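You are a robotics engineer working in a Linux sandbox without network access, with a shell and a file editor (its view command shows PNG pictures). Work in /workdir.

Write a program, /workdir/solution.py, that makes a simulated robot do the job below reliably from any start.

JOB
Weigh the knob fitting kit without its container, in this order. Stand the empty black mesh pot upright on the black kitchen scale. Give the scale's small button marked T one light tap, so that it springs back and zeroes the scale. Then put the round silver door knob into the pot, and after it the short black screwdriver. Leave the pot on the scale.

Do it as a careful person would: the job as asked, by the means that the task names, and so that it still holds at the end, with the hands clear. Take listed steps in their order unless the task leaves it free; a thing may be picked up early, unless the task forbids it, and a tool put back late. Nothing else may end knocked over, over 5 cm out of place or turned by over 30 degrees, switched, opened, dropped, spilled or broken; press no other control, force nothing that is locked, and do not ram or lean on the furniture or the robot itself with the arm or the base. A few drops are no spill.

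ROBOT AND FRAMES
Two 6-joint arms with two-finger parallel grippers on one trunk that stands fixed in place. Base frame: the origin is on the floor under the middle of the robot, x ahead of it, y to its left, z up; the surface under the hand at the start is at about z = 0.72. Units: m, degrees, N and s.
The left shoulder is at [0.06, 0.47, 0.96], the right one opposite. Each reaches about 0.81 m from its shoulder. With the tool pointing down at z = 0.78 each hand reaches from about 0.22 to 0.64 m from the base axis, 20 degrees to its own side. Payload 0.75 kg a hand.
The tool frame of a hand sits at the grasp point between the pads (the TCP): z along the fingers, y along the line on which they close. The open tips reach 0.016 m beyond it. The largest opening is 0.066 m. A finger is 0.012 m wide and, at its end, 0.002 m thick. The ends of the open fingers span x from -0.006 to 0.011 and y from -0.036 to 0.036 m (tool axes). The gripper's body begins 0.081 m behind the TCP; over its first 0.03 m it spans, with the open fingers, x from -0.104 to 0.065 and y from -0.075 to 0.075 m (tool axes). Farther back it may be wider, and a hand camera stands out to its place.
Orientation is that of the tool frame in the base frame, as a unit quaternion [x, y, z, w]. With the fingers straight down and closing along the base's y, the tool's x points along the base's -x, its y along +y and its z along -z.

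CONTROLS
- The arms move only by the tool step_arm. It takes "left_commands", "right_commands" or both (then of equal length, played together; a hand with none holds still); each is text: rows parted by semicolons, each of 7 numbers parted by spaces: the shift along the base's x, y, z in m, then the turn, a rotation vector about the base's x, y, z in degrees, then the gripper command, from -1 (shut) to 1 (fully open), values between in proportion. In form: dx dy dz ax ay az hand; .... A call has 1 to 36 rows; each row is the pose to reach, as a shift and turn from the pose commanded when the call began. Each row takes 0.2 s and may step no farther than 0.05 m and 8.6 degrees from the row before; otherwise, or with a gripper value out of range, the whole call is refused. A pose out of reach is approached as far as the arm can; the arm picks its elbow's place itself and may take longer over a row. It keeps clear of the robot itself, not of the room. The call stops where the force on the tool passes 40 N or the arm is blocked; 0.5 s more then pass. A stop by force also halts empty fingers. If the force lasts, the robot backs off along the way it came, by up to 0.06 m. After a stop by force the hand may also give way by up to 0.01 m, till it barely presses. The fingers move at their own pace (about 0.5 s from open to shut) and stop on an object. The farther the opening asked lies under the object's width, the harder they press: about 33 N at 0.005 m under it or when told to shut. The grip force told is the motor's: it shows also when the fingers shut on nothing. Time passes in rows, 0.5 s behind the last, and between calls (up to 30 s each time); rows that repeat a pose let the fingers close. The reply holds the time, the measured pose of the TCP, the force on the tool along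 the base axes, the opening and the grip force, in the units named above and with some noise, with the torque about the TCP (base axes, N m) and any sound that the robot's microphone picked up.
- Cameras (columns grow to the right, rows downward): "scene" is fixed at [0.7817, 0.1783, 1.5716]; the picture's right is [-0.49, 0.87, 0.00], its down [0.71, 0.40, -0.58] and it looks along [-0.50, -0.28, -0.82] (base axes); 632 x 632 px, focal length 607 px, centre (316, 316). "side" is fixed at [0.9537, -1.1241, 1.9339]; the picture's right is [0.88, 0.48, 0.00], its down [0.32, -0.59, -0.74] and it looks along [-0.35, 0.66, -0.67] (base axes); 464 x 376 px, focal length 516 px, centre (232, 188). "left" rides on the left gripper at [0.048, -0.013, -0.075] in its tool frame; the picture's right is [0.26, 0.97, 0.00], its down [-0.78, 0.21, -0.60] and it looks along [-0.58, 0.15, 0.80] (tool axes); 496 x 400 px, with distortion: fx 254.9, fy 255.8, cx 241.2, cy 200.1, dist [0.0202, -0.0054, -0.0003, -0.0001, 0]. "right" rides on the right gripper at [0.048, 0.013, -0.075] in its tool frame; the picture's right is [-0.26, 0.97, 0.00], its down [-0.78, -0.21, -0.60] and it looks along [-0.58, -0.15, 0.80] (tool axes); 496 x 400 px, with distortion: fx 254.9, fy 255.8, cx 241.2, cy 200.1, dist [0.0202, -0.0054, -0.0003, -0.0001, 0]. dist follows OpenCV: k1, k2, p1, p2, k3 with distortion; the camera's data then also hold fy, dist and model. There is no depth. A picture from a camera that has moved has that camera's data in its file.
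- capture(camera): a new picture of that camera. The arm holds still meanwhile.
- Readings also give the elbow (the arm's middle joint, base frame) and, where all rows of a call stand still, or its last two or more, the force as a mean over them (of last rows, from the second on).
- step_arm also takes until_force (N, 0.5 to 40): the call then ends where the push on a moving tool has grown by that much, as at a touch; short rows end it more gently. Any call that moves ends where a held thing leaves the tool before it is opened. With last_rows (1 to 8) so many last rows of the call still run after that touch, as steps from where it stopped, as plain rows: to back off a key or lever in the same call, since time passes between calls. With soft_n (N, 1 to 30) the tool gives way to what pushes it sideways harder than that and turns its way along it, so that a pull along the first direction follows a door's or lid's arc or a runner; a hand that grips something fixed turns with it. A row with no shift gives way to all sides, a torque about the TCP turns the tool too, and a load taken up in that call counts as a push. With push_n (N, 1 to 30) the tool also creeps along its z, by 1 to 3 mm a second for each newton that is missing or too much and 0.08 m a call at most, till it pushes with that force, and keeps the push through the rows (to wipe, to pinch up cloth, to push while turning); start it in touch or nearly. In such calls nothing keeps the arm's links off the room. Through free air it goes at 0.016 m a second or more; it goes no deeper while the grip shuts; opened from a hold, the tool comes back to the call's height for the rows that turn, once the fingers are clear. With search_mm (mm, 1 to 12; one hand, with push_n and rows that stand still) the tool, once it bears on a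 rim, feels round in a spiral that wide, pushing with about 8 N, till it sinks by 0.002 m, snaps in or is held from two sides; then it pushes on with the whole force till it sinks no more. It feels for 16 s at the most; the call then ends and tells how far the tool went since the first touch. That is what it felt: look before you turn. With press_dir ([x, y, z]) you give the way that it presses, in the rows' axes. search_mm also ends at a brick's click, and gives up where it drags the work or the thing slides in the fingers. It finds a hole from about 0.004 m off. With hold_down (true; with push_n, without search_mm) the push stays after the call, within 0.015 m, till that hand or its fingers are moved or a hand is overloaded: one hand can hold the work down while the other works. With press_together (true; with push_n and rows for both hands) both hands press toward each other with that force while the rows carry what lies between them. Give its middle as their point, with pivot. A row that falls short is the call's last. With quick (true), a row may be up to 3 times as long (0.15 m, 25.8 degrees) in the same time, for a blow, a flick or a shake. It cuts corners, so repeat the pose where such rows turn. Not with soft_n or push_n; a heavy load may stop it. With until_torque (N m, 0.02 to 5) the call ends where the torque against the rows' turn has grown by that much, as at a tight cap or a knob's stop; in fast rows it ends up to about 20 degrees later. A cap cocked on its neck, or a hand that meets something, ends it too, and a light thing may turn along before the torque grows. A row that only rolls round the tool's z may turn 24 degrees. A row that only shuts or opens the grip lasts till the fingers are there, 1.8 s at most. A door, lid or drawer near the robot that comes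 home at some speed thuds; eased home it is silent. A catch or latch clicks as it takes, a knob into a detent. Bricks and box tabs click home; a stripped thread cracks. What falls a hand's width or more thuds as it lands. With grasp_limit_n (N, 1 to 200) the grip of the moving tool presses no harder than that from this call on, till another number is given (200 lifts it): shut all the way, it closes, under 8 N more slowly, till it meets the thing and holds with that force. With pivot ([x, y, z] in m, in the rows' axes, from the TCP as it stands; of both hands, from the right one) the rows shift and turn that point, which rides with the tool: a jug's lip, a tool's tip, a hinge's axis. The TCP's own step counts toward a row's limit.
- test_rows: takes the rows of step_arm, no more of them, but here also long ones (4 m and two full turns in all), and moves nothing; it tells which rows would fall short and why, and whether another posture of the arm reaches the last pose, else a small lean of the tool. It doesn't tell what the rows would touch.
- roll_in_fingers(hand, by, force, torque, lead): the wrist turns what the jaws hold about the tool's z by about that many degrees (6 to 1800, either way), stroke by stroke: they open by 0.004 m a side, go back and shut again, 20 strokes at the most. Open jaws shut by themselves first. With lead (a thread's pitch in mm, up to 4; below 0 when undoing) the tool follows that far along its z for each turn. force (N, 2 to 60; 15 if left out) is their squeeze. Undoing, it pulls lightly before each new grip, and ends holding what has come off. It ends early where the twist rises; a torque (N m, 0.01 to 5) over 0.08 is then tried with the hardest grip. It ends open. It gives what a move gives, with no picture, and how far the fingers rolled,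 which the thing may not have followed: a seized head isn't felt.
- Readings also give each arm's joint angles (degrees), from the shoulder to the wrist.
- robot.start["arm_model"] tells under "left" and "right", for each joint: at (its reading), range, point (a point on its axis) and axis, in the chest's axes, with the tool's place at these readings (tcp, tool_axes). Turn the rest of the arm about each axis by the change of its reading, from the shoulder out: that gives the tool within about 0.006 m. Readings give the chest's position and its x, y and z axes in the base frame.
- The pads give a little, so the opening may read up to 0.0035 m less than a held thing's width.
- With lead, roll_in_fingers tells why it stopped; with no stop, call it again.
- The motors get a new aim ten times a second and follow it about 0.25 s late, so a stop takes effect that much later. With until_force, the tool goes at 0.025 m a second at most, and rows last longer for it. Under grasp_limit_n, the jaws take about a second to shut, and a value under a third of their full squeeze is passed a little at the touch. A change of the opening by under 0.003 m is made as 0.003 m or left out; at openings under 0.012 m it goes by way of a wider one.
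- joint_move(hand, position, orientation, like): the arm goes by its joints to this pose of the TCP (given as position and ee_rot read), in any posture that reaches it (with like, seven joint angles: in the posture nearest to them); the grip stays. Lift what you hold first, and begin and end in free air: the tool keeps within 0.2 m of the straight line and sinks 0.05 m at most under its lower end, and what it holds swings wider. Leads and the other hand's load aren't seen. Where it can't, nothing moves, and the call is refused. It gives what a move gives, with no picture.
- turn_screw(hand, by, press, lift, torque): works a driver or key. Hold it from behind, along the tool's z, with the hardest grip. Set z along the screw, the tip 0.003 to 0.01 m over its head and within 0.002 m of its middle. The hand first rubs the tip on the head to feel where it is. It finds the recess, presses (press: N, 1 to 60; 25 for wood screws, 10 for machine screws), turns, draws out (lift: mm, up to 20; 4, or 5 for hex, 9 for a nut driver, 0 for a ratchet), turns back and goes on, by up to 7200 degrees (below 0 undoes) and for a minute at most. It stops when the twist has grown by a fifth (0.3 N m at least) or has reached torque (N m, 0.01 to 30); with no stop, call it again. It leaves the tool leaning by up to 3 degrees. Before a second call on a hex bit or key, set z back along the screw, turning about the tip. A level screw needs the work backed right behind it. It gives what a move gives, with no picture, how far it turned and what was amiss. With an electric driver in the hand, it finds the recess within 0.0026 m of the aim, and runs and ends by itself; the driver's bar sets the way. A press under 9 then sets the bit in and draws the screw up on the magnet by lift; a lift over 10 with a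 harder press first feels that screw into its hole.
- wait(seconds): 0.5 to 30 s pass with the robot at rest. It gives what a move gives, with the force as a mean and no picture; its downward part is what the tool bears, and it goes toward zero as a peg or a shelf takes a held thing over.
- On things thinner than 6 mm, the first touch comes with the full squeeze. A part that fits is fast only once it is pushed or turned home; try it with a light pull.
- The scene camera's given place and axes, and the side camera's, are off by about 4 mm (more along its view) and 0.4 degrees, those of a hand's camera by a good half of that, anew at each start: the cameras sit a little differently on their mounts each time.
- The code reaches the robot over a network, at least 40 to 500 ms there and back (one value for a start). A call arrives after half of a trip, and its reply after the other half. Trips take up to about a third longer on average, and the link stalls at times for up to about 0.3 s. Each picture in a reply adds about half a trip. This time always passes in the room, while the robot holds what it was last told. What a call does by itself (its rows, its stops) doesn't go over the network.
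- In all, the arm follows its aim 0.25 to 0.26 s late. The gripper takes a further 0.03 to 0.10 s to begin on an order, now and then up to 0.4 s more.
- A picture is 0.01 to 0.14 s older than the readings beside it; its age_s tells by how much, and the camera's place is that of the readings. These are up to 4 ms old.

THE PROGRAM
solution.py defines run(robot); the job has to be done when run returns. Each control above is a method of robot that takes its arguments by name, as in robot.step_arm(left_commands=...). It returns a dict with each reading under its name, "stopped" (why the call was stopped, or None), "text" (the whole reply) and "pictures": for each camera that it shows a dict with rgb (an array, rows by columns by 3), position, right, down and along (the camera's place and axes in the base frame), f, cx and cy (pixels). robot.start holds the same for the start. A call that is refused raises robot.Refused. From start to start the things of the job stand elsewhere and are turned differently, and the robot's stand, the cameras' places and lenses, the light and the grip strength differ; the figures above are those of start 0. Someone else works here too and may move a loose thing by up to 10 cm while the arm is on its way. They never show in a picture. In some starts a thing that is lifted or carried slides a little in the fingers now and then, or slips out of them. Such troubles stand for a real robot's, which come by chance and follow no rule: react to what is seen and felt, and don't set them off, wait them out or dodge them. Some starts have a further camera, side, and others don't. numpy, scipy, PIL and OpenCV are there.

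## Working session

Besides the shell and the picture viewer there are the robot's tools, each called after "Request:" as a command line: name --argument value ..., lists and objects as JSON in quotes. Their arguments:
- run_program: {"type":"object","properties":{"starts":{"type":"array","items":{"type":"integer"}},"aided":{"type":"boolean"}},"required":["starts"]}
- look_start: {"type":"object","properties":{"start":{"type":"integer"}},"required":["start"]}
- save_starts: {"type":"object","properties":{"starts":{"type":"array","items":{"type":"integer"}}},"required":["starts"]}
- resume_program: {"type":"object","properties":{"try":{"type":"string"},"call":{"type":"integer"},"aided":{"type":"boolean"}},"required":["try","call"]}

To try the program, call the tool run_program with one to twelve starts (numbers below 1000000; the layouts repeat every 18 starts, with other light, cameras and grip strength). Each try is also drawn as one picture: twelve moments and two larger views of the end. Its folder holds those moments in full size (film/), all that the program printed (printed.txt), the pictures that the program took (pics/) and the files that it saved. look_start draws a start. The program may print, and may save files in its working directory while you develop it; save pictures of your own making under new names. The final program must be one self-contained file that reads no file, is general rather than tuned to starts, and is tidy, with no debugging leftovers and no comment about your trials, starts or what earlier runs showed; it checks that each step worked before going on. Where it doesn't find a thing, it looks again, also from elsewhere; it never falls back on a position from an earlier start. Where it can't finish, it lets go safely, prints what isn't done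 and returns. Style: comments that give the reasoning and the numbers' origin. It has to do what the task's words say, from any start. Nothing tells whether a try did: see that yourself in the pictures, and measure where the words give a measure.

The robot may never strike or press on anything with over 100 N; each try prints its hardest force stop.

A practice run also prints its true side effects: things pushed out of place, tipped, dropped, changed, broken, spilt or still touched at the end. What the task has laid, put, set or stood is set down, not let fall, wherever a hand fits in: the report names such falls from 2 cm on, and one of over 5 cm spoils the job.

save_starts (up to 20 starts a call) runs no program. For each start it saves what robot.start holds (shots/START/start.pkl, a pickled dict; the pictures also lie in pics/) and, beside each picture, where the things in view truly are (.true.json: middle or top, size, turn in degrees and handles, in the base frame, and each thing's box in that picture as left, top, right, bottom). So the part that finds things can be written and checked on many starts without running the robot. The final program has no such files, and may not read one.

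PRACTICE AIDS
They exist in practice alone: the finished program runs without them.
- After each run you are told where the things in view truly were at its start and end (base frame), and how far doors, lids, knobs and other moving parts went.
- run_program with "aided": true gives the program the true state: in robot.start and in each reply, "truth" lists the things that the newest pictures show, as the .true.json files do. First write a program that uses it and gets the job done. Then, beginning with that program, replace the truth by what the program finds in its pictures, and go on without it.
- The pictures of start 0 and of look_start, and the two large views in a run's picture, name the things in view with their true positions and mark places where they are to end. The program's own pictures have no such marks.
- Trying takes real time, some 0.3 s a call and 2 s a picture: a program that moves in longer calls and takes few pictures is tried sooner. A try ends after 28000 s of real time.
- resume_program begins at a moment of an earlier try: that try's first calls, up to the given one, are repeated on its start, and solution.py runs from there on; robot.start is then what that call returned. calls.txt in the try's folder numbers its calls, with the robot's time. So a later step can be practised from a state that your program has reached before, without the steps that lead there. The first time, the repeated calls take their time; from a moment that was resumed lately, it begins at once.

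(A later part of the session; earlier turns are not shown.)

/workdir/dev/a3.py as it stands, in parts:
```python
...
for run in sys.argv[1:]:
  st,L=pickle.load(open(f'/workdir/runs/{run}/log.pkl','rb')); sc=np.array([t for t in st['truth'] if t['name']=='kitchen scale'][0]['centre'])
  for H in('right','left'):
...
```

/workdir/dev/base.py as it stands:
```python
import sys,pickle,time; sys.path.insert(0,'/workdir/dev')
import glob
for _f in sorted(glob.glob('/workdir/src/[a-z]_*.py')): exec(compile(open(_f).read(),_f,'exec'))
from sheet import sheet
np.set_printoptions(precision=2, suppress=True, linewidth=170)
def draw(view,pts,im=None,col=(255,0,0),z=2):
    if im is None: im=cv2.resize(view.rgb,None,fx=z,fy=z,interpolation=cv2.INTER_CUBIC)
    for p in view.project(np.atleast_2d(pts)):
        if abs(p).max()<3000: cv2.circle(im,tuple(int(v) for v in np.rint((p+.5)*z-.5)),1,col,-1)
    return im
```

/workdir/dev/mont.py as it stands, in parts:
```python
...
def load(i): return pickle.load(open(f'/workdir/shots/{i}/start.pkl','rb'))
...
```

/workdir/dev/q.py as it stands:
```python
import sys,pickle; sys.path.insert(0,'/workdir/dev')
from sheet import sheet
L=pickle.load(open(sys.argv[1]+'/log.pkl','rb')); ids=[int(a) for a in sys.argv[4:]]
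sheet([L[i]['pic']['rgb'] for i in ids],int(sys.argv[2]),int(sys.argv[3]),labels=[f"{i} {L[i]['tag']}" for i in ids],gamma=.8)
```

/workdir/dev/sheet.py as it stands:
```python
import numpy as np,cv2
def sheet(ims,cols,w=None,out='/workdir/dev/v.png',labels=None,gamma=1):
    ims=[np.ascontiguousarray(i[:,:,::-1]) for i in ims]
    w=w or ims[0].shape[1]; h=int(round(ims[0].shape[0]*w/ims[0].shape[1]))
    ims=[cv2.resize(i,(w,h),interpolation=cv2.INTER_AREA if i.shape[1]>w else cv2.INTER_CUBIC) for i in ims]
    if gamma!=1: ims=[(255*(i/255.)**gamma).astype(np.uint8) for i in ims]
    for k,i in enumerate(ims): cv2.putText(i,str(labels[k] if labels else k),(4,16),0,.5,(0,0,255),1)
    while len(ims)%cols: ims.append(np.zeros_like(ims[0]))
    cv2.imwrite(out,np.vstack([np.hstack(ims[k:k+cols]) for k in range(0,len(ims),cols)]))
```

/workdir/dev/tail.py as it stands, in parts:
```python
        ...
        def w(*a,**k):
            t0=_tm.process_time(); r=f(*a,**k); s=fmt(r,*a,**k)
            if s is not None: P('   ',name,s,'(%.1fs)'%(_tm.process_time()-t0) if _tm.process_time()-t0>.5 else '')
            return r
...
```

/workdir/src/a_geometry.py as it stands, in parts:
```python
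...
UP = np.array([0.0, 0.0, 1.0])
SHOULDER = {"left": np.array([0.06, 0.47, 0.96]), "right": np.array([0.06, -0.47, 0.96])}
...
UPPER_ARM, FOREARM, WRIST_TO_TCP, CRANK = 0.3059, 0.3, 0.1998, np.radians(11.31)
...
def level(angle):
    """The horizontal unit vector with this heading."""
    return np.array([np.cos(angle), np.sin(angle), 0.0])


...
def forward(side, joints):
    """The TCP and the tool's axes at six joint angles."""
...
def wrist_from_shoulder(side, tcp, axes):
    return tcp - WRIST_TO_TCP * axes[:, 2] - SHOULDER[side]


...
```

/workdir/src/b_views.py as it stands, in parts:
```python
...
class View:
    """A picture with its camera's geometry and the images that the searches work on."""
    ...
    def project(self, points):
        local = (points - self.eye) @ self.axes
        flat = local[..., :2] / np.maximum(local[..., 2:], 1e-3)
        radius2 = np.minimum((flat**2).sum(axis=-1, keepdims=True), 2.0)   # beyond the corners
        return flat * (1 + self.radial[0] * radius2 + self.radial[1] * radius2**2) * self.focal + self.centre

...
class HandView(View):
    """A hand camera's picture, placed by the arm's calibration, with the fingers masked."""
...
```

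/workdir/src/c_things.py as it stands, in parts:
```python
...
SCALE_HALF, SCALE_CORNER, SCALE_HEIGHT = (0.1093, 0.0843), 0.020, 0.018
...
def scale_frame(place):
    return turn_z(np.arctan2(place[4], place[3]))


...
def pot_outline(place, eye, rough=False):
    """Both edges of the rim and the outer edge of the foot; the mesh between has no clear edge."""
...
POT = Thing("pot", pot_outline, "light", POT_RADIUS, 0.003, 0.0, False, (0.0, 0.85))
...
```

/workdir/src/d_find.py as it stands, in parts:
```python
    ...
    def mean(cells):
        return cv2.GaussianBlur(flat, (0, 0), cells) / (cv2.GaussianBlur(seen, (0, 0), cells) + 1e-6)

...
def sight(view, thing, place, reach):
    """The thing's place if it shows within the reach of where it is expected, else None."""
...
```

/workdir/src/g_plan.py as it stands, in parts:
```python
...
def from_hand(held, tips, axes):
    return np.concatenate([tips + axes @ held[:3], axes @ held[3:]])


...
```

```bash
cd /workdir; for s in 0 1 2 3 4 5; do echo "== $s"; grep -E "SETBACK|SOUND|REFUSED|FAILED|grip 0.0|plan" runs/010_start$s/o.txt | cut -c1-170; done; tail -32 runs/010_start2/o.txt | cut -c1-200
```

```text
== 0
 22  33.0     plan lean 0 width 3.0 
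 28  41.1     plan lean 0 width 3.0 
 33  48.3     grip 0.0 -> 2.0 miss [-0.6  0.1 -0.8] 
 57  81.8 SOUND zero_scale<attempt ['heard: click'] ['heard'] click
 66  98.7     plan lean 24 width 15.8 (0.5s)
 71 107.3     grip 0.0 -> 14.3 miss [-0.8  0.6 -2.3] 
 73 108.8     plan_drop lean 30 fall 49 
 89 133.9     plan lean 15 width 5.6 
 94 146.8     grip 0.0 -> 5.1 miss [-0.6  0.2 -0.1] 
 96 148.3     plan_drop lean 45 fall 12 
== 1
 22  36.0     plan lean 15 width 3.0 
 27  43.8     grip 0.0 -> 4.0 miss [ 1.2  0.3 -1.2] 
 48  75.0 SOUND zero_scale<attempt ['heard: click'] ['heard'] click
 55  87.9     plan lean 0 width 15.8 
 60  96.2     grip 0.0 -> 14.3 miss [-0.8  1.2 -1.6] 
 62  97.8     plan_drop lean 6 fall 38 
 79 125.2     plan lean 15 width 5.6 
 85 136.3     grip 0.0 -> 5.3 miss [-0.1  2.1 -2.1] 
 87 138.0     plan_drop lean 45 fall 12 
== 2
 22  33.2     plan lean 0 width 3.0 
 27  39.9     grip 0.0 -> 4.0 miss [-0.3  0.7 -1.9] 
 47  65.6 SOUND zero_scale<attempt ['heard: click'] ['heard'] click
 54  76.9     plan lean 24 width 15.8 (0.6s)
 61  87.5     grip 0.0 -> 14.3 miss [ 1.1 -0.1 -0. ] 
 63  89.0     plan_drop lean 33 fall 47 
 75 106.0 SETBACK the left arm was stopped: stopped in row 3 (left hand): the force on the tool passed its limit at 40 N (the readings are from after the stop); the comma
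 78 109.0 SETBACK the left arm was stopped: stopped in row 3 (left hand): the force on the tool passed its limit at 40 N (the readings are from after the stop); the comma
 85 120.7     plan lean 15 width 5.6 
 90 129.5     grip 0.0 -> 5.0 miss [-0.5  0.1 -1.2] 
 93 131.9     plan_drop lean 45 fall 12 
 94 134.7 SETBACK the left arm was stopped: stopped in row 5 (left hand): the held thing left the tool; the commanded pose is now the measured one
 96 137.1 SETBACK the screwdriver isn't in the hand
 97 138.2 SETBACK the left arm was stopped: stopped in row 3 (left hand): the force on the tool passed its limit at 40 N (the readings are from after the stop); the comma
== 3
 22  30.7     plan lean 15 width 3.0 
 27  37.1     grip 0.0 -> 3.1 miss [-1.1 -0.1 -1.7] 
 54  69.5 SETBACK the scale doesn't show zero
 60  79.4 SOUND zero_scale<attempt ['heard: click'] ['heard'] click
 67  91.3     plan lean 6 width 15.8 
 72  98.6     grip 0.0 -> 14.1 miss [ 0.6  0.2 -1.2] 
 74 100.0     plan_drop lean 6 fall 39 
 91 122.9     plan lean 15 width 5.6 
 95 137.8     plan lean 15 width 5.6 
 99 152.5     plan lean 15 width 5.6 
103 166.8     plan lean 15 width 5.6 
107 181.1     plan lean 15 width 5.6 
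111 195.9     plan lean 15 width 5.6 
115 210.3     plan lean 15 width 5.6 
119 224.7     plan lean 15 width 5.6 
135 262.6     plan lean 15 width 5.6 
141 274.1     grip 0.0 -> 4.9 miss [ 1.8  0.4 -0. ] 
143 275.6     plan_drop lean 45 fall 12 
== 4
 22  39.3     plan lean 25 width 3.0 
 27  48.2     grip 0.0 -> 2.9 miss [-0.1  0.4  0.4] 
 48  84.0 SOUND zero_scale<attempt ['heard: click'] ['heard'] click
 55  97.5     plan lean 18 width 15.8 
 60 108.0     grip 0.0 -> 14.0 miss [-0.4  0.8 -1.5] 
 62 109.7     plan_drop lean 18 fall 41 
 78 140.1     plan lean 15 width 5.6 
 83 153.3     grip 0.0 -> 4.9 miss [ 0.7  0.1 -0.6] 
 85 155.0     plan_drop lean 45 fall 12 
== 5
 22  38.9     plan lean 10 width 3.0 
 27  47.5     grip 0.0 -> 2.7 miss [ 0.  -0.  -0.5] 
 51  87.4 SOUND zero_scale<attempt ['heard: click'] ['heard'] click
 58 101.2     plan lean 24 width 15.8 (0.6s)
 63 112.1     grip 0.0 -> 14.1 miss [ 3.5 -2.6  1.1] 
 65 113.8     plan_drop lean 30 fall 43 
 86 149.8     plan lean 13 width 5.6 
 91 161.3     grip 0.0 -> 5.3 miss [ 1.2  0.4 -1.2] 
 94 164.2     plan_drop lean 45 fall 14 
 74 104.4     refine pot s0.19 v1.00 [-1.3  1.1  0.7] a0 tilt0 
 74 104.4     same_reading False 
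 75 106.0 STOPPED park stopped in row 3 (left hand): the force on the tool passed its limit at 40 N (the readings are from after the stop); the commanded pose is now the measured one
 75 106.0 SETBACK the left arm was stopped: stopped in row 3 (left hand): the force on the tool passed its limit at 40 N (the readings are from after the stop); the commanded pose is now the measured 
 78 109.0 STOPPED park stopped in row 3 (left hand): the force on the tool passed its limit at 40 N (the readings are from after the stop); the commanded pose is now the measured one
 78 109.0 SETBACK the left arm was stopped: stopped in row 3 (left hand): the force on the tool passed its limit at 40 N (the readings are from after the stop); the commanded pose is now the measured 
 81 114.4     follow l 15 rows miss [ 3.  -1.3 10.7] w65.5 park 
 82 114.4 pic 29 scene leads<take<put_in<attempt
 83 114.4 pic 30 side leads<take<put_in<attempt
 83 114.4     search screwdriver s0.82 [ 4.1 -2.  -1.3] a6 tilt0 | s0.67 [-176.3 -261.9   -0.7] a32 tilt0 | s0.67 [26.3 -7.7 -1.2] a16 tilt0 (1.5s)
 83 114.4     search screwdriver s0.92 [ 5.9 -0.3 -0.8] a1 tilt0 | s0.63 [-136.2 -339.8   -0.9] a156 tilt0 | s0.60 [ 6.4  0.2 -0.7] a176 tilt0 (1.6s)
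 84 120.7     follow l 10 rows miss [-1.7  0.3 -2.7] w65.5 travel 
 85 120.7 pic 31 left close_in<take<put_in
 85 120.7     refine screwdriver s0.73 v0.76 [-1.7 -2.4 -0.1] a2 tilt0 
 85 120.7     plan lean 15 width 5.6 
 86 125.5     follow l 17 rows miss [-0.2  0.6  0.3] w25.5 travel 
 87 125.5 pic 32 left close_in<take<put_in<attempt
 87 125.5     refine screwdriver s0.82 v0.83 [-0.5  0.6 -0.4] a1 tilt0 
 88 127.0     follow l 2 rows miss [-0.7  0.3  0.6] w25.5 take 
 89 128.2     follow l 3 rows miss [-0.1 -0.1 -0.3] w25.5 take 
 90 129.5     grip 0.0 -> 5.0 miss [-0.5  0.1 -1.2] 
 91 131.0     follow l 4 rows miss [-3.7  2.7 -9.1] w5.0 take 
 92 131.9     follow l 1 rows miss [-0.9  0.5 -2.7] w5.0 take 
 93 131.9 pic 33 left measure_load<take<put_in<attempt
 93 131.9     refine screwdriver s0.36 v0.31 [-0.1  0.2 -0.6] a3 tilt8 
 93 131.9     plan_drop lean 45 fall 12 
 94 134.7 STOPPED travel stopped in row 5 (left hand): the held thing left the tool; the commanded pose is now the measured one
 94 134.7 SETBACK the left arm was stopped: stopped in row 5 (left hand): the held thing left the tool; the commanded pose is now the measured one
 96 137.1 SETBACK the screwdriver isn't in the hand
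 97 138.2 STOPPED park stopped in row 3 (left hand): the force on the tool passed its limit at 40 N (the readings are from after the stop); the commanded pose is now the measured one
 97 138.2 SETBACK the left arm was stopped: stopped in row 3 (left hand): the force on the tool passed its limit at 40 N (the readings are from after the stop); the commanded pose is now the measured 
100 145.9     follow l 15 rows miss [-0.2  0.6  9.5] w0.0 park 
```

```bash
cd /workdir; sed -n '/zero_scale/,$p' runs/010_start3/o.txt | head -75 | cut -c1-170; cat > dev/j1.py <<'E'
exec(open('/workdir/dev/base.py').read())
J=[]
for d in sorted(glob.glob('runs/010_*')):
    for e in pickle.load(open(d+'/joints.pkl','rb')): e['d']=d; J.append(e)
def arms(e):
    q=e['q']; tcp,ax=forward(e['side'],q); w=wrist_from_shoulder(e['side'],tcp,ax); el=UPPER_ARM*np.sin(q[1]+CRANK); wr=np.hypot(*w[:2]); h=ax[:,2]@level(q[0])
    return el,wr,h
for j in range(6):
  for way in(-1,1):
    E=[e for e in J if e['way'][j]==way and abs(e['q'][j]-e['q0'][j])>np.radians(.5)]
    y=np.degrees([e['q'][j]-e['c'][j] for e in E]); A=np.array([[1,*arms(e),{'pot':.11,'knob':.04,'screwdriver':.05}.get(e['load'],0)*arms(e)[1]] for e in E])
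    k=np.linalg.lstsq(A,y,rcond=None)[0]; print(j,way,len(E),'mean %.2f sd %.2f fit sd %.2f'%(y.mean(),y.std(),(y-A@k).std()),k,'per run',[ '%.2f'%np.median([v for v,e in zip(y,E) if e['d']==d and e['side']==s]) for d in sorted(glob.glob('runs/010_*')) for s in('left',)])
E
OMP_NUM_THREADS=1 python3 dev/j1.py
```

```text
 45  57.0 pic 17 right zero_scale<attempt
 45  57.0     refine scale s0.88 v0.53 [-0.1  1.2 -1.1] a0 tilt0 
 46  58.6     follow r 4 rows miss [-1.6  0.  -0.4] w0.0 zero_scale 
 47  59.4     follow r 1 rows miss [-1.8 -0.3 -1.5] w0.0 zero_scale 
 48  60.2     follow r 1 rows miss [-0.4 -1.  -1.8] w0.0 zero_scale 
 49  61.0     follow r 1 rows miss [ 0.8 -0.5 -0.5] w0.0 zero_scale 
 50  63.0     follow r 7 rows miss [ 3.1  1.  -0.7] w0.0 zero_scale 
 51  66.6     follow r 15 rows miss [1.1 0.3 1.9] w66.0 travel 
 52  66.6 pic 18 right inspect<zero_scale<attempt
 52  66.6     refine scale s0.96 v0.88 [-0.1  1.2 -0.2] a0 tilt0 
 52  66.6     refine pot s0.36 v1.00 [-0.9  1.2 -0.2] a0 tilt0 
 53  69.5     follow r 10 rows miss [ 1.8 -0.7 -2.3] w66.0 travel 
 54  69.5 pic 19 right inspect<zero_scale<attempt
 54  69.5     refine scale s0.97 v0.92 [ 0.6  1.3 -0.4] a0 tilt0 
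 54  69.5     refine pot s0.49 v1.00 [-0.4  0.4 -0.2] a0 tilt0 
 54  69.5     shows_zero False width 47.5 
 54  69.5 SETBACK the scale doesn't show zero
 55  74.2     follow r 19 rows miss [-2.  -1.8  1.2] w0.0 travel 
 56  74.2 pic 20 right zero_scale<attempt
 56  74.2     refine scale s0.88 v0.53 [-0.2  1.2 -1.6] a0 tilt0 
 57  75.8     follow r 4 rows miss [ 1.6  0.6 -1.1] w0.0 zero_scale 
 58  76.6     follow r 1 rows miss [ 0.1  2.  -1.3] w0.0 zero_scale 
 59  77.4     follow r 1 rows miss [ 0.8  1.2 -0.4] w0.0 zero_scale 
 60  79.4 SOUND zero_scale<attempt ['heard: click'] ['heard'] click
 60  79.4     follow r 7 rows miss [-0.9 -3.3 -0.1] w0.0 zero_scale 
 61  83.0     follow r 15 rows miss [ 0.2 -0.2 -1.2] w66.0 travel 
 62  83.0 pic 21 right inspect<zero_scale<attempt
 62  83.0     refine scale s0.96 v0.89 [-0.2  0.7 -0.6] a0 tilt0 
 62  83.0     refine pot s0.38 v1.00 [-1.2  0.6 -0.3] a0 tilt0 
 62  83.0     shows_zero True width 28.5 
 63  86.5     follow r 13 rows miss [-4.2  0.9  4.5] w66.0 park 
 64  86.5 pic 22 scene leads<take<put_in<attempt
 65  86.5 pic 23 side leads<take<put_in<attempt
 65  86.5     search knob s0.87 [-14.7  -4.2  -1.8] a0 tilt0 | s0.27 [213.2  57.8  -1.7] a0 tilt0 | s0.19 [-67.3 247.6  -1.7] a0 tilt0 
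 65  86.5     search knob s0.67 [ 5.1 -4.2 -1.8] a0 tilt0 | s0.47 [309.4 206.2  -1.7] a0 tilt0 | s0.46 [329.3 218.1  -1.7] a0 tilt0 (0.6s)
 66  91.3     follow l 9 rows miss [-2.  3. -1.] w66.0 travel 
 67  91.3 pic 24 left close_in<take<put_in
 67  91.3     refine knob s0.75 v1.00 [ 0.8 -0.3 -2.6] a0 tilt0 
 67  91.3     plan lean 6 width 15.8 
 68  95.0     follow l 12 rows miss [ 2.9 -1.9  1.1] w34.0 travel 
 69  95.0 pic 25 left close_in<take<put_in<attempt
 69  95.0     refine knob s0.64 v1.00 [ 0.8  1.1 -0.3] a0 tilt0 
 70  96.2     follow l 2 rows miss [ 1.  -0.3  1.1] w34.0 take 
 71  97.4     follow l 3 rows miss [ 0.5 -0.3 -0.7] w34.0 take 
 72  98.6     grip 0.0 -> 14.1 miss [ 0.6  0.2 -1.2] 
 73 100.0     follow l 4 rows miss [-0.7  0.9 -2.6] w14.1 take 
 74 100.0 pic 26 left measure_load<take<put_in<attempt
 74 100.0     refine knob s0.73 v0.60 [-0.   1.3 -0.1] a2 tilt1 
 74 100.0     plan_drop lean 6 fall 39 
 75 103.9     follow l 14 rows miss [-0.6 -1.  -2.7] w14.1 travel 
 76 103.9 pic 27 left put_in<attempt
 76 103.9     refine pot s0.09 v0.78 [-1.5 15.1 -0.7] a0 tilt0 
 77 103.9 pic 28 left measure_load<put_in<attempt
 77 103.9     refine knob s0.16 v0.58 [0.8 1.2 1.4] a0 tilt0 
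 78 106.2     follow l 6 rows miss [-1.8  0.1 -3. ] w14.1 put_in 
 79 107.1     follow l 1 rows miss [-1.1  0.2 -2.1] w14.1 put_in 
 80 108.3     follow l 3 rows miss [ 0.4 -0.2 -1.1] w14.1 put_in 
 81 108.3 pic 29 left put_in<attempt
 82 110.1     grip 19.1 -> 19.0 miss [ 0.4 -0.1 -1.3] 
 83 110.1 pic 30 left put_in<attempt
 84 112.2     follow l 7 rows miss [ 1.2  0.8 -8.2] w19.0 put_in 
 85 114.2     follow l 7 rows miss [-0.9  3.1  2.2] w66.0 travel 
 86 114.2 pic 31 left inspect<put_in<attempt
 86 114.2     refine scale s0.90 v0.94 [ 0.4  0.3 -0. ] a0 tilt0 
 86 114.2     refine pot s0.19 v1.00 [ 0.5  1.2 -0.5] a0 tilt0 
 86 114.2     same_reading False 
 87 117.7     follow l 13 rows miss [ 2.7 -3.1  6.9] w66.0 park 
 88 117.7 pic 32 scene leads<take<put_in<attempt
 89 117.7 pic 33 side leads<take<put_in<attempt
 89 117.7     search screwdriver s0.81 [-13.2  -0.8  -2.1] a5 tilt0 | s0.73 [ -80.3 -269.6   -1.6] a17 tilt0 | s0.62 [ -86.6 -369.    -1.5] a138 tilt0 (1.5s)
 89 117.7     search screwdriver s0.82 [ 4.9 -2.4 -2.1] a5 tilt0 | s0.59 [-8.9  9.4 -1.8] a12 tilt0 | s0.51 [ 166.9 -168.1   -2. ] a46 tilt0 (1.4s)
 90 122.9     follow l 7 rows miss [1.5 3.2 2.8] w66.0 travel 
 91 122.9 pic 34 left close_in<take<put_in
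 91 122.9     refine screwdriver s0.69 v1.00 [-1.7 -1.  -1.6] a5 tilt0 
 91 122.9     plan lean 15 width 5.6 
0 -1 87 mean 0.16 sd 0.16 fit sd 0.16 [ 0.46  0.11 -0.75  0.14  0.39] per run ['0.20', '0.27', '0.14', '0.19', '0.09', '0.10']
0 1 72 mean -0.18 sd 0.20 fit sd 0.19 [-0.74 -1.39  1.84  0.13  0.31] per run ['-0.21', '-0.09', '-0.07', '-0.27', '-0.18', '-0.19']
1 -1 122 mean 2.37 sd 0.63 fit sd 0.28 [1.02 4.04 1.62 0.08 3.32] per run ['2.66', '2.27', '2.72', '1.92', '2.92', '2.65']
1 1 165 mean 0.19 sd 0.35 fit sd 0.34 [-0.39 -0.67  1.47  0.03  1.29] per run ['0.21', '0.27', '0.06', '0.05', '0.23', '0.53']
2 -1 99 mean 0.88 sd 0.65 fit sd 0.64 [-0.18 -2.15  3.12 -0.12 -0.29] per run ['0.51', '1.08', '1.08', '0.79', '1.03', '0.66']
2 1 162 mean -0.02 sd 0.41 fit sd 0.41 [-0.46 -1.04  1.52 -0.29 -0.09] per run ['0.13', '0.11', '0.11', '-0.05', '-0.24', '-0.19']
3 -1 76 mean 0.08 sd 0.27 fit sd 0.26 [-0.44 -1.67  1.93 -0.14  0.77] per run ['0.10', '0.26', '-0.03', '0.13', '0.34', '0.17']
3 1 79 mean -0.12 sd 0.22 fit sd 0.21 [-0.19 -1.08  0.69 -0.19  3.45] per run ['-0.13', '-0.34', '-0.25', '-0.11', '0.15', '-0.37']
4 -1 185 mean 0.27 sd 0.33 fit sd 0.32 [ 1.13  1.61 -2.73  0.21  3.42] per run ['0.26', '0.19', '0.26', '0.23', '0.21', '0.43']
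4 1 119 mean -0.22 sd 0.37 fit sd 0.36 [-0.23 -0.73  0.32 -0.07  1.06] per run ['-0.25', '-0.29', '-0.09', '-0.15', '-0.27', '-0.24']
5 -1 112 mean 0.18 sd 0.31 fit sd 0.31 [-0.12 -0.2   0.71  0.16 -1.89] per run ['0.18', '0.43', '0.36', '0.20', '0.05', '0.33']
5 1 119 mean -0.07 sd 0.28 fit sd 0.27 [ 0.58  1.9  -2.29  0.22 -0.21] per run ['-0.04', '0.04', '-0.12', '-0.05', '-0.17', '-0.21']
```

```bash
cd /workdir; cat > dev/a17.py <<'E'
exec(open('/workdir/dev/base.py').read())
N={'pot':'pen pot','knob':'spare door knob','screwdriver':'stubby screwdriver'}
for d in sys.argv[1:]:
    L=pickle.load(open(d+'/log.pkl','rb')); o=d[5:]
    for i,e in enumerate(L):
        if e['load'] and e['pose']:
            n,h=e['load']; t=e['truth'][N[n]]; p=from_hand(h,*e['pose']); ds=e['places']['scale'][:3]-np.r_[e['truth']['kitchen scale']['centre'][:2],.738]
            c=p[:3]+p[3:]*{'pot':.049,'knob':.014,'screwdriver':.022}[n]-ds
            ex=np.degrees(np.arcsin(abs(p[5]))) if n=='screwdriver' else np.degrees(np.arccos(p[5]))
            if 'measure' in e['tag'] or n!='pot' and 'put_in' in e['tag'] and 'measure' not in L[i+1]['tag']: o+='\n   %d %s w%.1f off %s tilt %s expected %.0f'%(i,n,e['w']*1e3,((np.array(t['centre'])-c)*1e3).round(),t['tilt'],ex)
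    print(o)
E
python3 dev/a17.py runs/010_*;  grep -A3 "close_in<take<put_in<attempt" runs/010_start3/o.txt | grep refine
```

```text
010_start0
   15 pot w2.0 off [ 0. -2.  2.] tilt 1 expected 1
   17 pot w2.0 off [ 2. -1.  1.] tilt 0 expected 0
   28 knob w14.3 off [ 1. -3.  0.] tilt 1 expected 1
   30 knob w14.3 off [-0. -2. -1.] tilt 5 expected 6
   31 knob w14.3 off [ 1. -1. -0.] tilt 6 expected 6
   38 screwdriver w5.1 off [-0.  1.  4.] tilt 5 expected 0
   40 screwdriver w5.1 off [-2.  2.  4.] tilt 58 expected 60
   41 screwdriver w5.4 off [-1.  5. 10.] tilt 51 expected 61
010_start1
   12 pot w4.0 off [2. 1. 5.] tilt 2 expected 1
   14 pot w3.7 off [ 5. -3.  0.] tilt 4 expected 0
   23 knob w14.3 off [2. 1. 1.] tilt 1 expected 0
   25 knob w14.3 off [2. 1. 1.] tilt 6 expected 6
   26 knob w14.3 off [ 2.  1. -0.] tilt 7 expected 6
   33 screwdriver w5.3 off [-1.  1.  4.] tilt 2 expected 0
   35 screwdriver w5.3 off [ 2.  2. -0.] tilt 60 expected 60
   36 screwdriver w5.3 off [ 2.  1. -0.] tilt 60 expected 60
010_start2
   12 pot w4.0 off [-1. -1.  1.] tilt 1 expected 0
   14 pot w3.7 off [ 0. -2. -1.] tilt 2 expected 0
   23 knob w14.0 off [ 1. -0.  3.] tilt 3 expected 0
   25 knob w14.0 off [-1. -0.  3.] tilt 10 expected 9
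   26 knob w14.0 off [-1. -1.  3.] tilt 10 expected 9
   33 screwdriver w5.0 off [ 0. -1.  2.] tilt 8 expected 0
010_start3
   12 pot w3.1 off [ 0. -4.  1.] tilt 1 expected 1
   14 pot w3.1 off [-1. -4.  1.] tilt 1 expected 0
   26 knob w14.1 off [ 0. -1. -0.] tilt 1 expected 1
   28 knob w14.1 off [ 0. -1. -1.] tilt 0 expected 0
   29 knob w14.1 off [-1. -1. -1.] tilt 0 expected 0
   57 screwdriver w4.9 off [-0. -1.  4.] tilt 1 expected 0
   59 screwdriver w5.1 off [-0.  1.  1.] tilt 62 expected 60
   60 screwdriver w5.1 off [-1.  4. 13.] tilt 51 expected 60
010_start4
   12 pot w2.9 off [-1. -2.  4.] tilt 2 expected 1
   14 pot w2.6 off [-1. -3.  1.] tilt 2 expected 0
   24 knob w14.0 off [-1. -3. -0.] tilt 1 expected 1
   26 knob w14.0 off [ 0. -3. -1.] tilt 1 expected 1
   27 knob w14.0 off [-1. -1. -2.] tilt 1 expected 0
   34 screwdriver w4.9 off [-3. -1.  4.] tilt 1 expected 0
   36 screwdriver w4.9 off [-2.  1.  1.] tilt 59 expected 60
   37 screwdriver w4.9 off [-2.  2.  2.] tilt 60 expected 60
010_start5
   12 pot w2.7 off [4. 1. 4.] tilt 2 expected 1
   14 pot w2.6 off [ 4. -1.  1.] tilt 2 expected 0
   24 knob w14.1 off [-0. -2.  2.] tilt 3 expected 2
   26 knob w14.3 off [-4. -4. -7.] tilt 8 expected 6
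   27 knob w14.3 off [-4. -3. -8.] tilt 8 expected 6
   34 screwdriver w5.3 off [-1. -0.  5.] tilt 1 expected 0
   36 screwdriver w5.3 off [-3.  3.  2.] tilt 53 expected 53
   37 screwdriver w5.3 off [-3.  4.  2.] tilt 55 expected 53
 69  95.0     refine knob s0.64 v1.00 [ 0.8  1.1 -0.3] a0 tilt0 
 93 130.3     refine screwdriver s0.20 v0.85 [ 1.5  1.7 -1. ] a7 tilt0 
 97 145.2     refine screwdriver s0.32 v0.83 [1.4 1.3 0.5] a5 tilt0 
101 159.7     refine screwdriver s0.43 v0.79 [ 7.3 10.7  2.2] a7 tilt0 
105 174.0     refine screwdriver s0.42 v0.81 [ 6.8 10.6  3.1] a7 tilt0 
109 188.6     refine screwdriver s0.44 v0.81 [ 6.9 10.9  0.2] a6 tilt0 
113 203.2     refine screwdriver s0.42 v0.81 [ 7.2 11.4  0.4] a6 tilt0 
117 217.6     refine screwdriver s0.44 v0.79 [ 7.  10.6  3.3] a7 tilt0 
121 231.9     refine screwdriver s0.43 v0.81 [ 7.2 10.9  3.8] a7 tilt0 
137 269.6     refine screwdriver s0.51 v0.86 [ 2.   0.  -3.5] a2 tilt0 
```

```bash
cd /workdir; python3 dev/q.py runs/010_start3 4 430 34 35 37 39 55 56 58 60 61 62 18 19
```

```text
(no output)
```

View /workdir/dev/v.png

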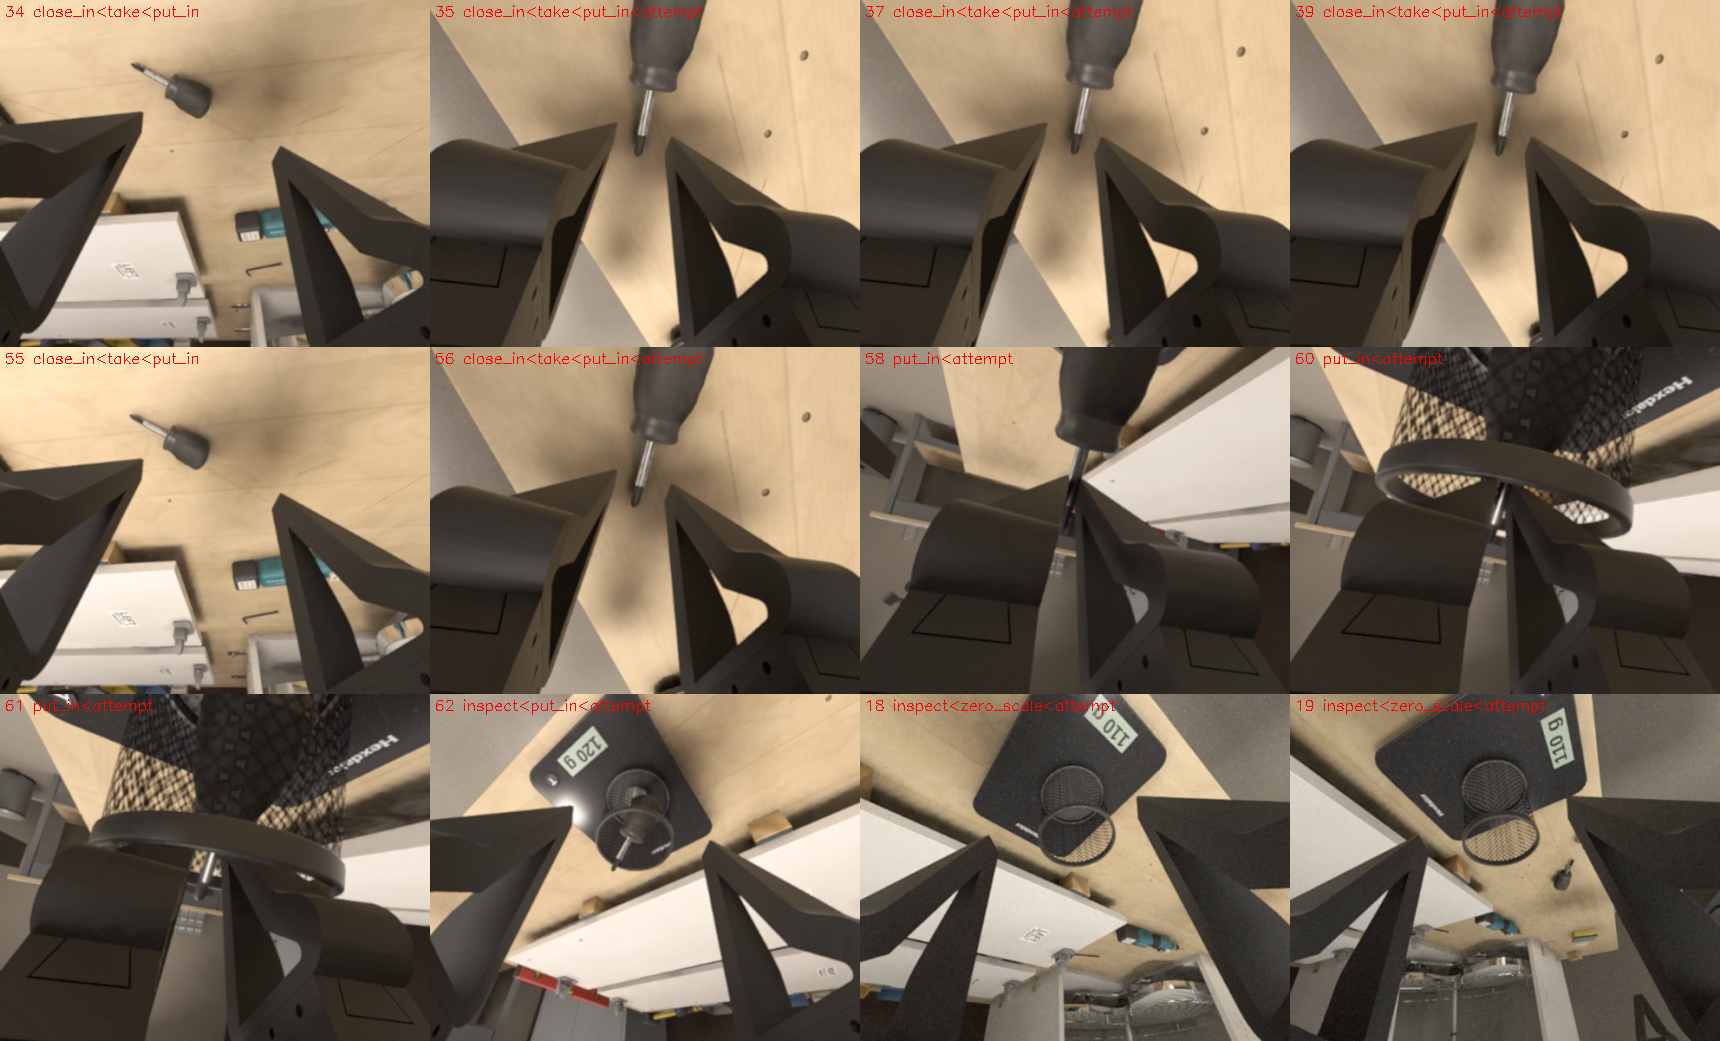

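```bash
cd /workdir; sed -n 18,45p runs/010_start0/o.txt | cut -c1-150; cat > dev/lg.py <<'E'
exec(open('/workdir/dev/base.py').read())
N={'pot':'pen pot','knob':'spare door knob','screwdriver':'stubby screwdriver','scale':'kitchen scale'}
def mkview(e): return HandView(e['pic'],e['cam'],e['w'],e['off'],e['mount']) if e['cam'] in SHOULDER else View(e['pic'])
def shift(e): return e['places']['scale'][:3]-np.r_[e['truth']['kitchen scale']['centre'][:2],.738]
def tplace(e,th):
    t=e['truth'][N[th.name]]; c=np.array(t['centre'])+(shift(e) if e['cam'] in SHOULDER else 0)
    if th.name=='screwdriver': a=level(np.radians(t['yaw'])); return np.r_[c-.022*a,a]
    if th.name=='scale': return np.r_[c[:2],.738,level(np.radians(t['yaw']+90))]
    return np.r_[c-UP*t['size'][2]/2,UP]
def entries(pat,cond):
    for d in sorted(sum([glob.glob('/workdir/runs/'+p) for p in pat.split()],[])):
        try: L=pickle.load(open(d+'/log.pkl','rb'))
        except Exception: continue
        for i,e in enumerate(L):
            if cond(e): e['id']=d.split('/')[-1].replace('_start','s')+':%d'%i; yield e
def crop(v,p,size,im=None,z=2):
    im=draw(v,np.zeros((0,3)),z=z) if im is None else im
    return cv2.getRectSubPix(im,(size,size),tuple(map(float,v.project(p)*z)))
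E
cat > dev/a18.py <<'E'
exec(open('/workdir/dev/lg.py').read())
ims=[];lab=[]
for e in entries('010_*',lambda e:e['tag'].startswith('inspect<stand') or e['tag'].startswith('inspect<put') or e['tag'].startswith('put_in') and e['load'] and e['load'][0]=='knob' and e['pose'][0][2]>.85):
    v=mkview(e); p=tplace(e,POT); ims.append(crop(v,p[:3]+.07*UP,340)); lab.append(e['id'])
sheet(ims[:20],5,labels=lab,gamma=.7)
E
python3 dev/a18.py
```

```text
 17  25.5 pic 7 right study_scale<calibrate<attempt
 17  25.5     fit_mount [-0.5 -1.3  0.4] 0.81 
 17  25.5     fit_offsets [ 0.2 -0.1  0.6  0.7 -0.2 -1.2] [ 0.5 -0.1  0.2 -0.1 -1.9  0.8] [ 1.1  2.4 -0.4] a0 tilt0 misfit 0.38 
 18  29.3     follow r 11 rows miss [-0.7 -0.1  0.4] w66.0 park 
 19  29.3 pic 8 scene leads<take<stand_pot<attempt
 20  29.3 pic 9 side leads<take<stand_pot<attempt
 20  29.3     search pot s0.86 [ 0.   0.7 -0.5] a0 tilt0 | s0.13 [-231.6  390.     0.5] a0 tilt0 
 20  29.3     search pot s0.62 [ 8.9 -6.2 -0.1] a0 tilt0 | s0.17 [-124.   142.     0.4] a0 tilt0 | s0.14 [-223.1    9.6    0.3] a0 tilt0 
 21  33.0     follow r 8 rows miss [2.3 2.2 0.2] w66.0 travel 
 22  33.0 pic 10 right close_in<take<stand_pot<attempt
 22  33.0     refine pot s0.74 v1.00 [2.1 1.1 0.4] a0 tilt0 
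 22  33.0     plan lean 0 width 3.0 
 23  35.7     follow r 8 rows miss [-0.4  0.6 -1.3] w32.0 travel 
 24  35.7 pic 11 right close_in<take<stand_pot<attempt
 24  35.7     refine pot s0.03 v0.72 [-13.4 -63.9  -0.1] a0 tilt0 
 25  38.5     follow r 8 rows miss [ 0.6 -2.9 -2. ] w66.0 travel 
 26  38.5 pic 12 right close_in<take<stand_pot<attempt
 26  38.5     refine pot s0.04 v1.00 [-19.  -73.8   0.4] a0 tilt0 
 26  38.5     search pot s0.73 [ 2.1  1.  -0.3] a0 tilt0 | s0.06 [  52.7 -121.2    0.3] a0 tilt0 
 27  41.1     follow r 6 rows miss [-1.7 -1.3 -1.1] w66.0 travel 
 28  41.1 pic 13 right close_in<take<stand_pot<attempt
 28  41.1     refine pot s0.69 v1.00 [1.9 0.9 0.5] a0 tilt0 
 28  41.1     plan lean 0 width 3.0 
 29  43.9     follow r 8 rows miss [-0.7 -0.2 -0.7] w32.0 travel 
 30  43.9 pic 14 right close_in<take<stand_pot<attempt
 30  43.9     refine pot s0.48 v0.71 [ 3.4  1.3 -1.7] a0 tilt0 
 31  45.7     follow r 3 rows miss [-1.2 -0.1 -0.3] w32.0 take 
 32  47.0     follow r 3 rows miss [-0.5  0.1 -0.3] w32.0 take 
```

View /workdir/dev/v.png

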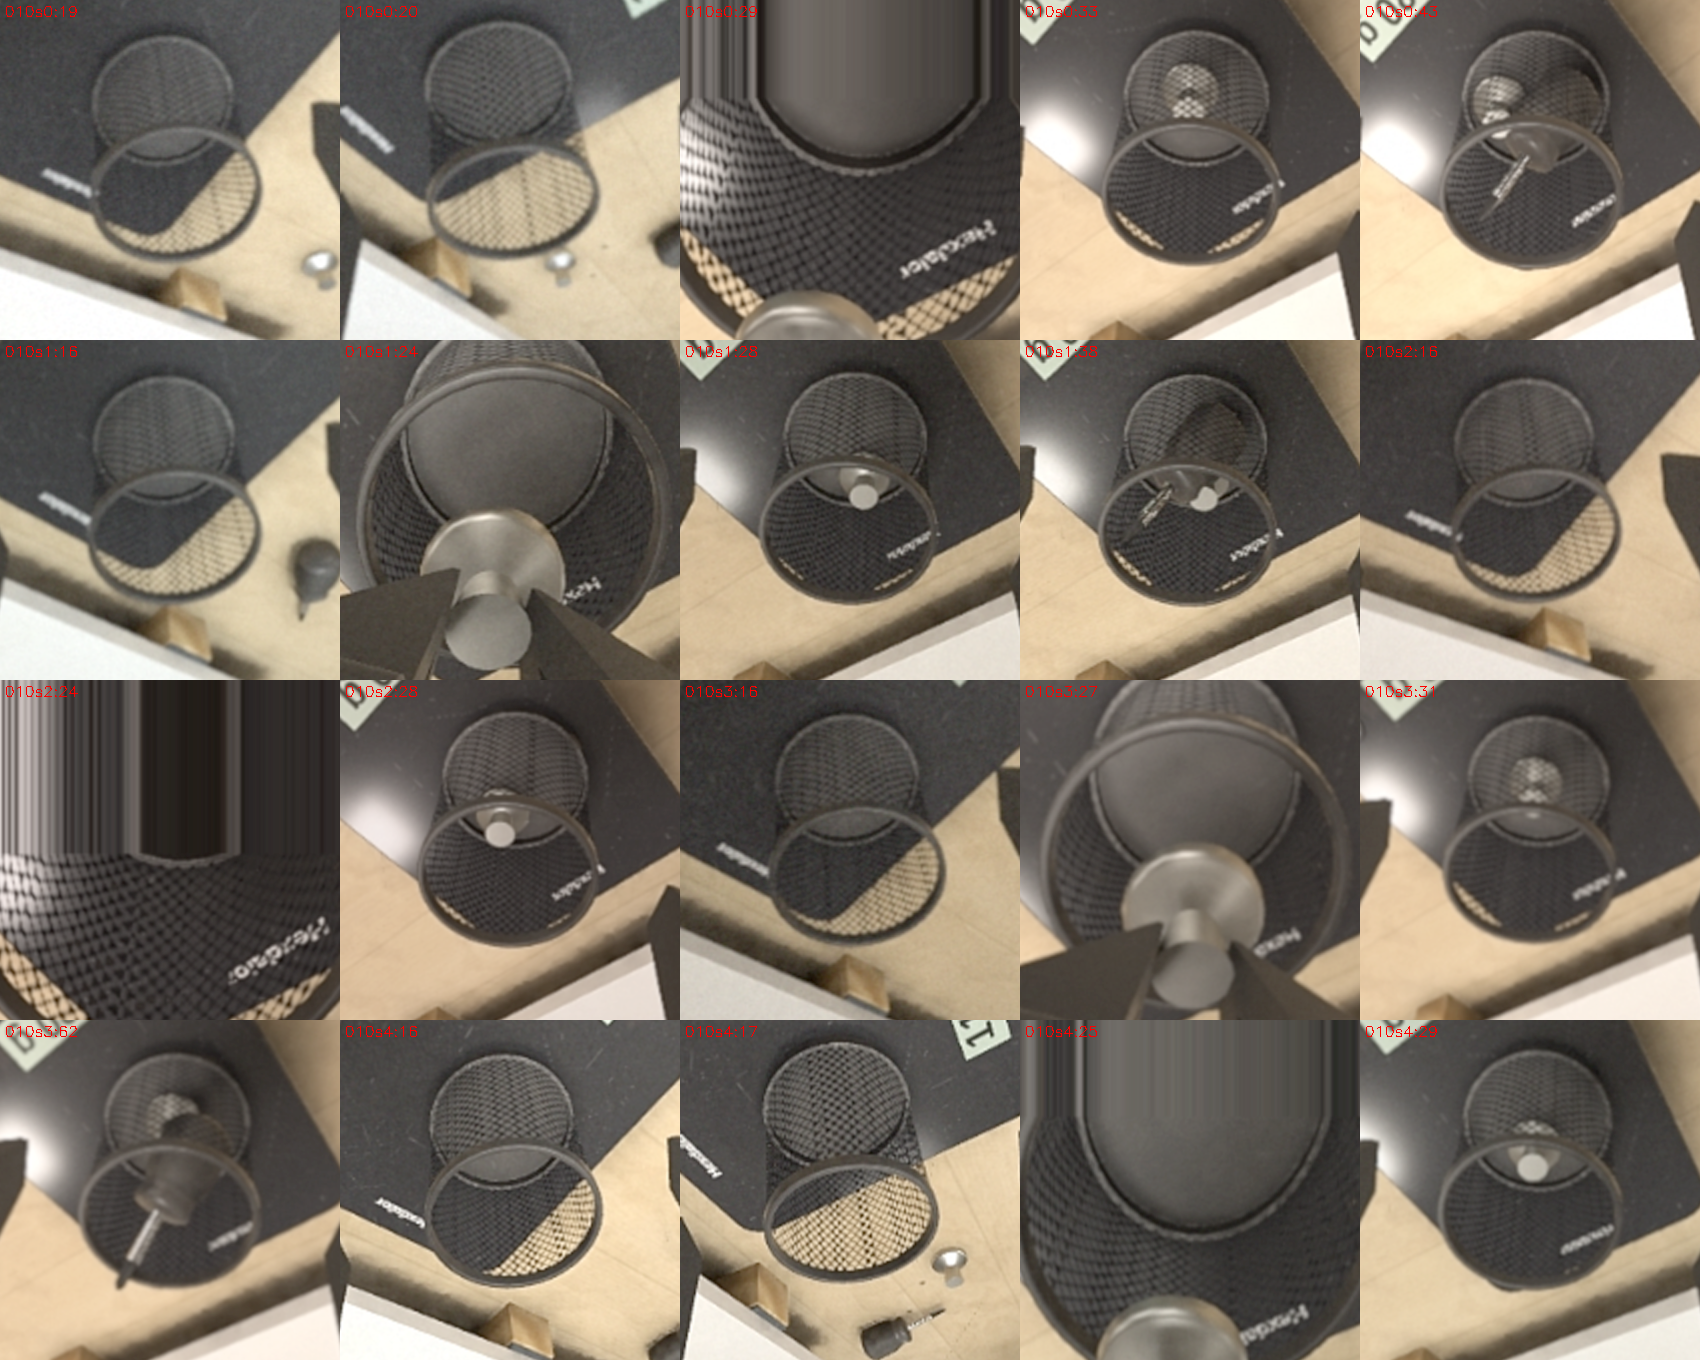

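```bash
cd /workdir; cat > dev/a19.py <<'E'
exec(open('/workdir/dev/lg.py').read())
def pot_on(scale):
    def outline(place, eye, rough=False):
        edge = pot_outline(place, eye)
        rays = edge.points - eye
        behind = (eye + rays * (scale[2] - eye[2]) / rays[:, 2:] - scale[:3]) @ scale_frame(scale)
        dark = (np.abs(behind[:, :2]) < SCALE_HALF).all(axis=1)
        return edge._replace(rising=np.where(dark[:, None], -edge.rising, edge.rising))
    return POT._replace(outline=outline, channel="shadows")
rng=np.random.default_rng(0); R=refine; last=[0]
def refine(*a,**k): last[0]=R(*a,**k); return last[0]
ims=[];lab=[]
for e in entries('010_*',lambda e:e['tag'].startswith('inspect') or e['tag'].startswith('put_in') and e['load'] and e['load'][0]=='knob' and e['pose'][0][2]>.85):
    v=mkview(e); v.images['shadows']=10*np.log(v.images['light']**2+10); p=tplace(e,POT); th=pot_on(e['places']['scale']); o=e['id']+' '+e['tag'][:12]
    for k in range(2):
        sight(v,th,p+np.r_[.012*level(rng.uniform(0,7)),0,0,0],.02); s=last[0]; o+=' | s%.2f v%.2f %s'%(s.score,s.in_view,((s.place-p)[:3]*1e3).round(1))
    ims.append(crop(v,p[:3]+.07*UP,340,draw(v,th.outline(s.place,v.eye).points[th.outline(s.place,v.eye).shown]))); lab.append(e['id'])
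    f=[]
    for k in range(4): sight(v,th,p+np.r_[.045*level(k*1.6),0,0,0],.02); f.append(last[0].score)
    print(o,'false %.2f'%max(f))
sheet(ims[:15],5,labels=lab,gamma=.7)
E
OMP_NUM_THREADS=1 python3 dev/a19.py
```

```text
010s0:19 inspect<stan | s0.69 v1.00 [ 0.5  1.4 -1.3] | s0.69 v1.00 [ 0.5  1.4 -1.3] false 0.15
010s0:20 inspect<stan | s0.61 v1.00 [ 0.6  0.3 -0.5] | s0.61 v1.00 [ 0.6  0.4 -0.6] false 0.09
010s0:22 inspect<zero | s0.69 v1.00 [ 0.8  1.7 -1.3] | s0.69 v1.00 [ 0.7  1.7 -1.3] false 0.15
010s0:23 inspect<zero | s0.61 v1.00 [ 1.1  1.2 -1.3] | s0.62 v1.00 [ 1.1  1.3 -1.3] false 0.09
010s0:29 put_in<attem | s0.42 v0.66 [-4.1  2.6  0.6] | s0.42 v0.66 [-4.3  3.1  1.1] false 0.10
010s0:33 inspect<put_ | s0.59 v1.00 [ 1.6 -0.  -2.1] | s0.59 v1.00 [ 1.7 -0.1 -2.1] false 0.14
010s0:43 inspect<put_ | s0.42 v1.00 [ 1.5  0.2 -1.7] | s0.42 v1.00 [ 1.4  0.2 -1.5] false 0.14
010s1:16 inspect<stan | s0.69 v1.00 [ 0.8  1.1 -0.5] | s0.70 v1.00 [ 0.8  1.1 -0.5] false 0.15
010s1:18 inspect<zero | s0.69 v1.00 [ 1.   1.8 -0.8] | s0.68 v1.00 [ 1.   1.7 -0.8] false 0.12
010s1:24 put_in<attem | s0.45 v0.72 [-1.1  0.1 -1.1] | s0.46 v0.72 [-1.1  0.1 -1.1] false 0.08
010s1:28 inspect<put_ | s0.55 v1.00 [-0.4  0.3 -0.8] | s0.55 v1.00 [-0.3  0.3 -0.9] false 0.12
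010s1:38 inspect<put_ | s0.57 v1.00 [ 0.5 -0.8 -1.2] | s0.58 v1.00 [ 0.4 -0.7 -1. ] false 0.09
010s2:16 inspect<stan | s0.69 v1.00 [ 0.6  1.7 -1.1] | s0.69 v1.00 [ 0.7  1.8 -1.1] false 0.14
010s2:18 inspect<zero | s0.69 v1.00 [ 0.9  1.7 -1.5] | s0.70 v1.00 [ 0.9  1.6 -1.5] false 0.14
010s2:24 put_in<attem | s0.49 v0.51 [-0.9 -0.6 -0.1] | s0.49 v0.51 [-0.9 -0.6 -0.1] false 0.10
010s2:28 inspect<put_ | s0.52 v1.00 [ 0.8 -0.9 -1.8] | s0.52 v1.00 [ 0.7 -0.9 -1.7] false 0.15
010s3:16 inspect<stan | s0.70 v1.00 [-0.2  2.3 -1.3] | s0.70 v1.00 [-0.2  2.2 -1.2] false 0.11
010s3:18 inspect<zero | s0.68 v1.00 [-0.   2.5 -1.4] | s0.68 v1.00 [-0.   2.4 -1.3] false 0.13
010s3:19 inspect<zero | s0.62 v1.00 [-0.   2.6 -1. ] | s0.60 v1.00 [-0.1  2.3 -0.8] false 0.08
010s3:21 inspect<zero | s0.69 v1.00 [-0.1  1.9 -1.6] | s0.69 v1.00 [-0.1  2.  -1.8] false 0.12
010s3:27 put_in<attem | s0.36 v0.77 [ 0.8  0.7 -0.1] | s0.36 v0.77 [ 0.8  0.8 -0.1] false 0.07
010s3:31 inspect<put_ | s0.55 v1.00 [ 1.4  0.2 -1.4] | s0.56 v1.00 [ 1.4 -0.  -1.1] false 0.13
010s3:62 inspect<put_ | s0.44 v1.00 [ 2.  -0.6 -2.2] | s0.43 v1.00 [ 2.1 -0.7 -2.3] false 0.14
010s4:16 inspect<stan | s0.68 v1.00 [ 1.3  0.5 -1.2] | s0.69 v1.00 [ 1.5  0.7 -1.4] false 0.09
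010s4:17 inspect<stan | s0.59 v1.00 [ 2.   0.2 -1.2] | s0.59 v1.00 [ 2.   0.1 -1.1] false 0.16
010s4:19 inspect<zero | s0.67 v1.00 [ 1.3  0.8 -1.3] | s0.67 v1.00 [ 1.3  0.8 -1.3] false 0.10
010s4:25 put_in<attem | s0.35 v0.72 [ 1.7 -1.2  1.8] | s0.13 v0.71 [ 0.5  2.3 -2.4] false 0.11
010s4:29 inspect<put_ | s0.44 v1.00 [ 0.9  0.5 -0.6] | s0.45 v1.00 [ 1.   0.5 -0.7] false 0.10
010s4:39 inspect<put_ | s0.63 v1.00 [ 1.4 -0.3 -1.5] | s0.63 v1.00 [ 1.4 -0.3 -1.4] false 0.12
010s5:16 inspect<stan | s0.64 v1.00 [ 1.7  0.5 -1. ] | s0.64 v1.00 [ 1.8  0.6 -1. ] false 0.10
010s5:17 inspect<stan | s0.59 v1.00 [ 1.5  0.1 -0.9] | s0.58 v1.00 [ 1.5  0.1 -1. ] false 0.06
010s5:19 inspect<zero | s0.59 v1.00 [ 0.9  0.2 -0.8] | s0.59 v1.00 [ 0.9  0.2 -0.8] false 0.11
010s5:25 put_in<attem | s0.14 v0.58 [-0.6 -3.5  1.4] | s0.32 v0.54 [-2.7  1.4  1.2] false 0.12
010s5:29 inspect<put_ | s0.62 v1.00 [ 1.5 -0.2 -0.8] | s0.62 v1.00 [ 1.5 -0.2 -0.8] false 0.14
010s5:39 inspect<put_ | s0.55 v1.00 [ 1.7 -1.4 -1. ] | s0.55 v1.00 [ 1.7 -1.5 -1. ] false 0.17
```

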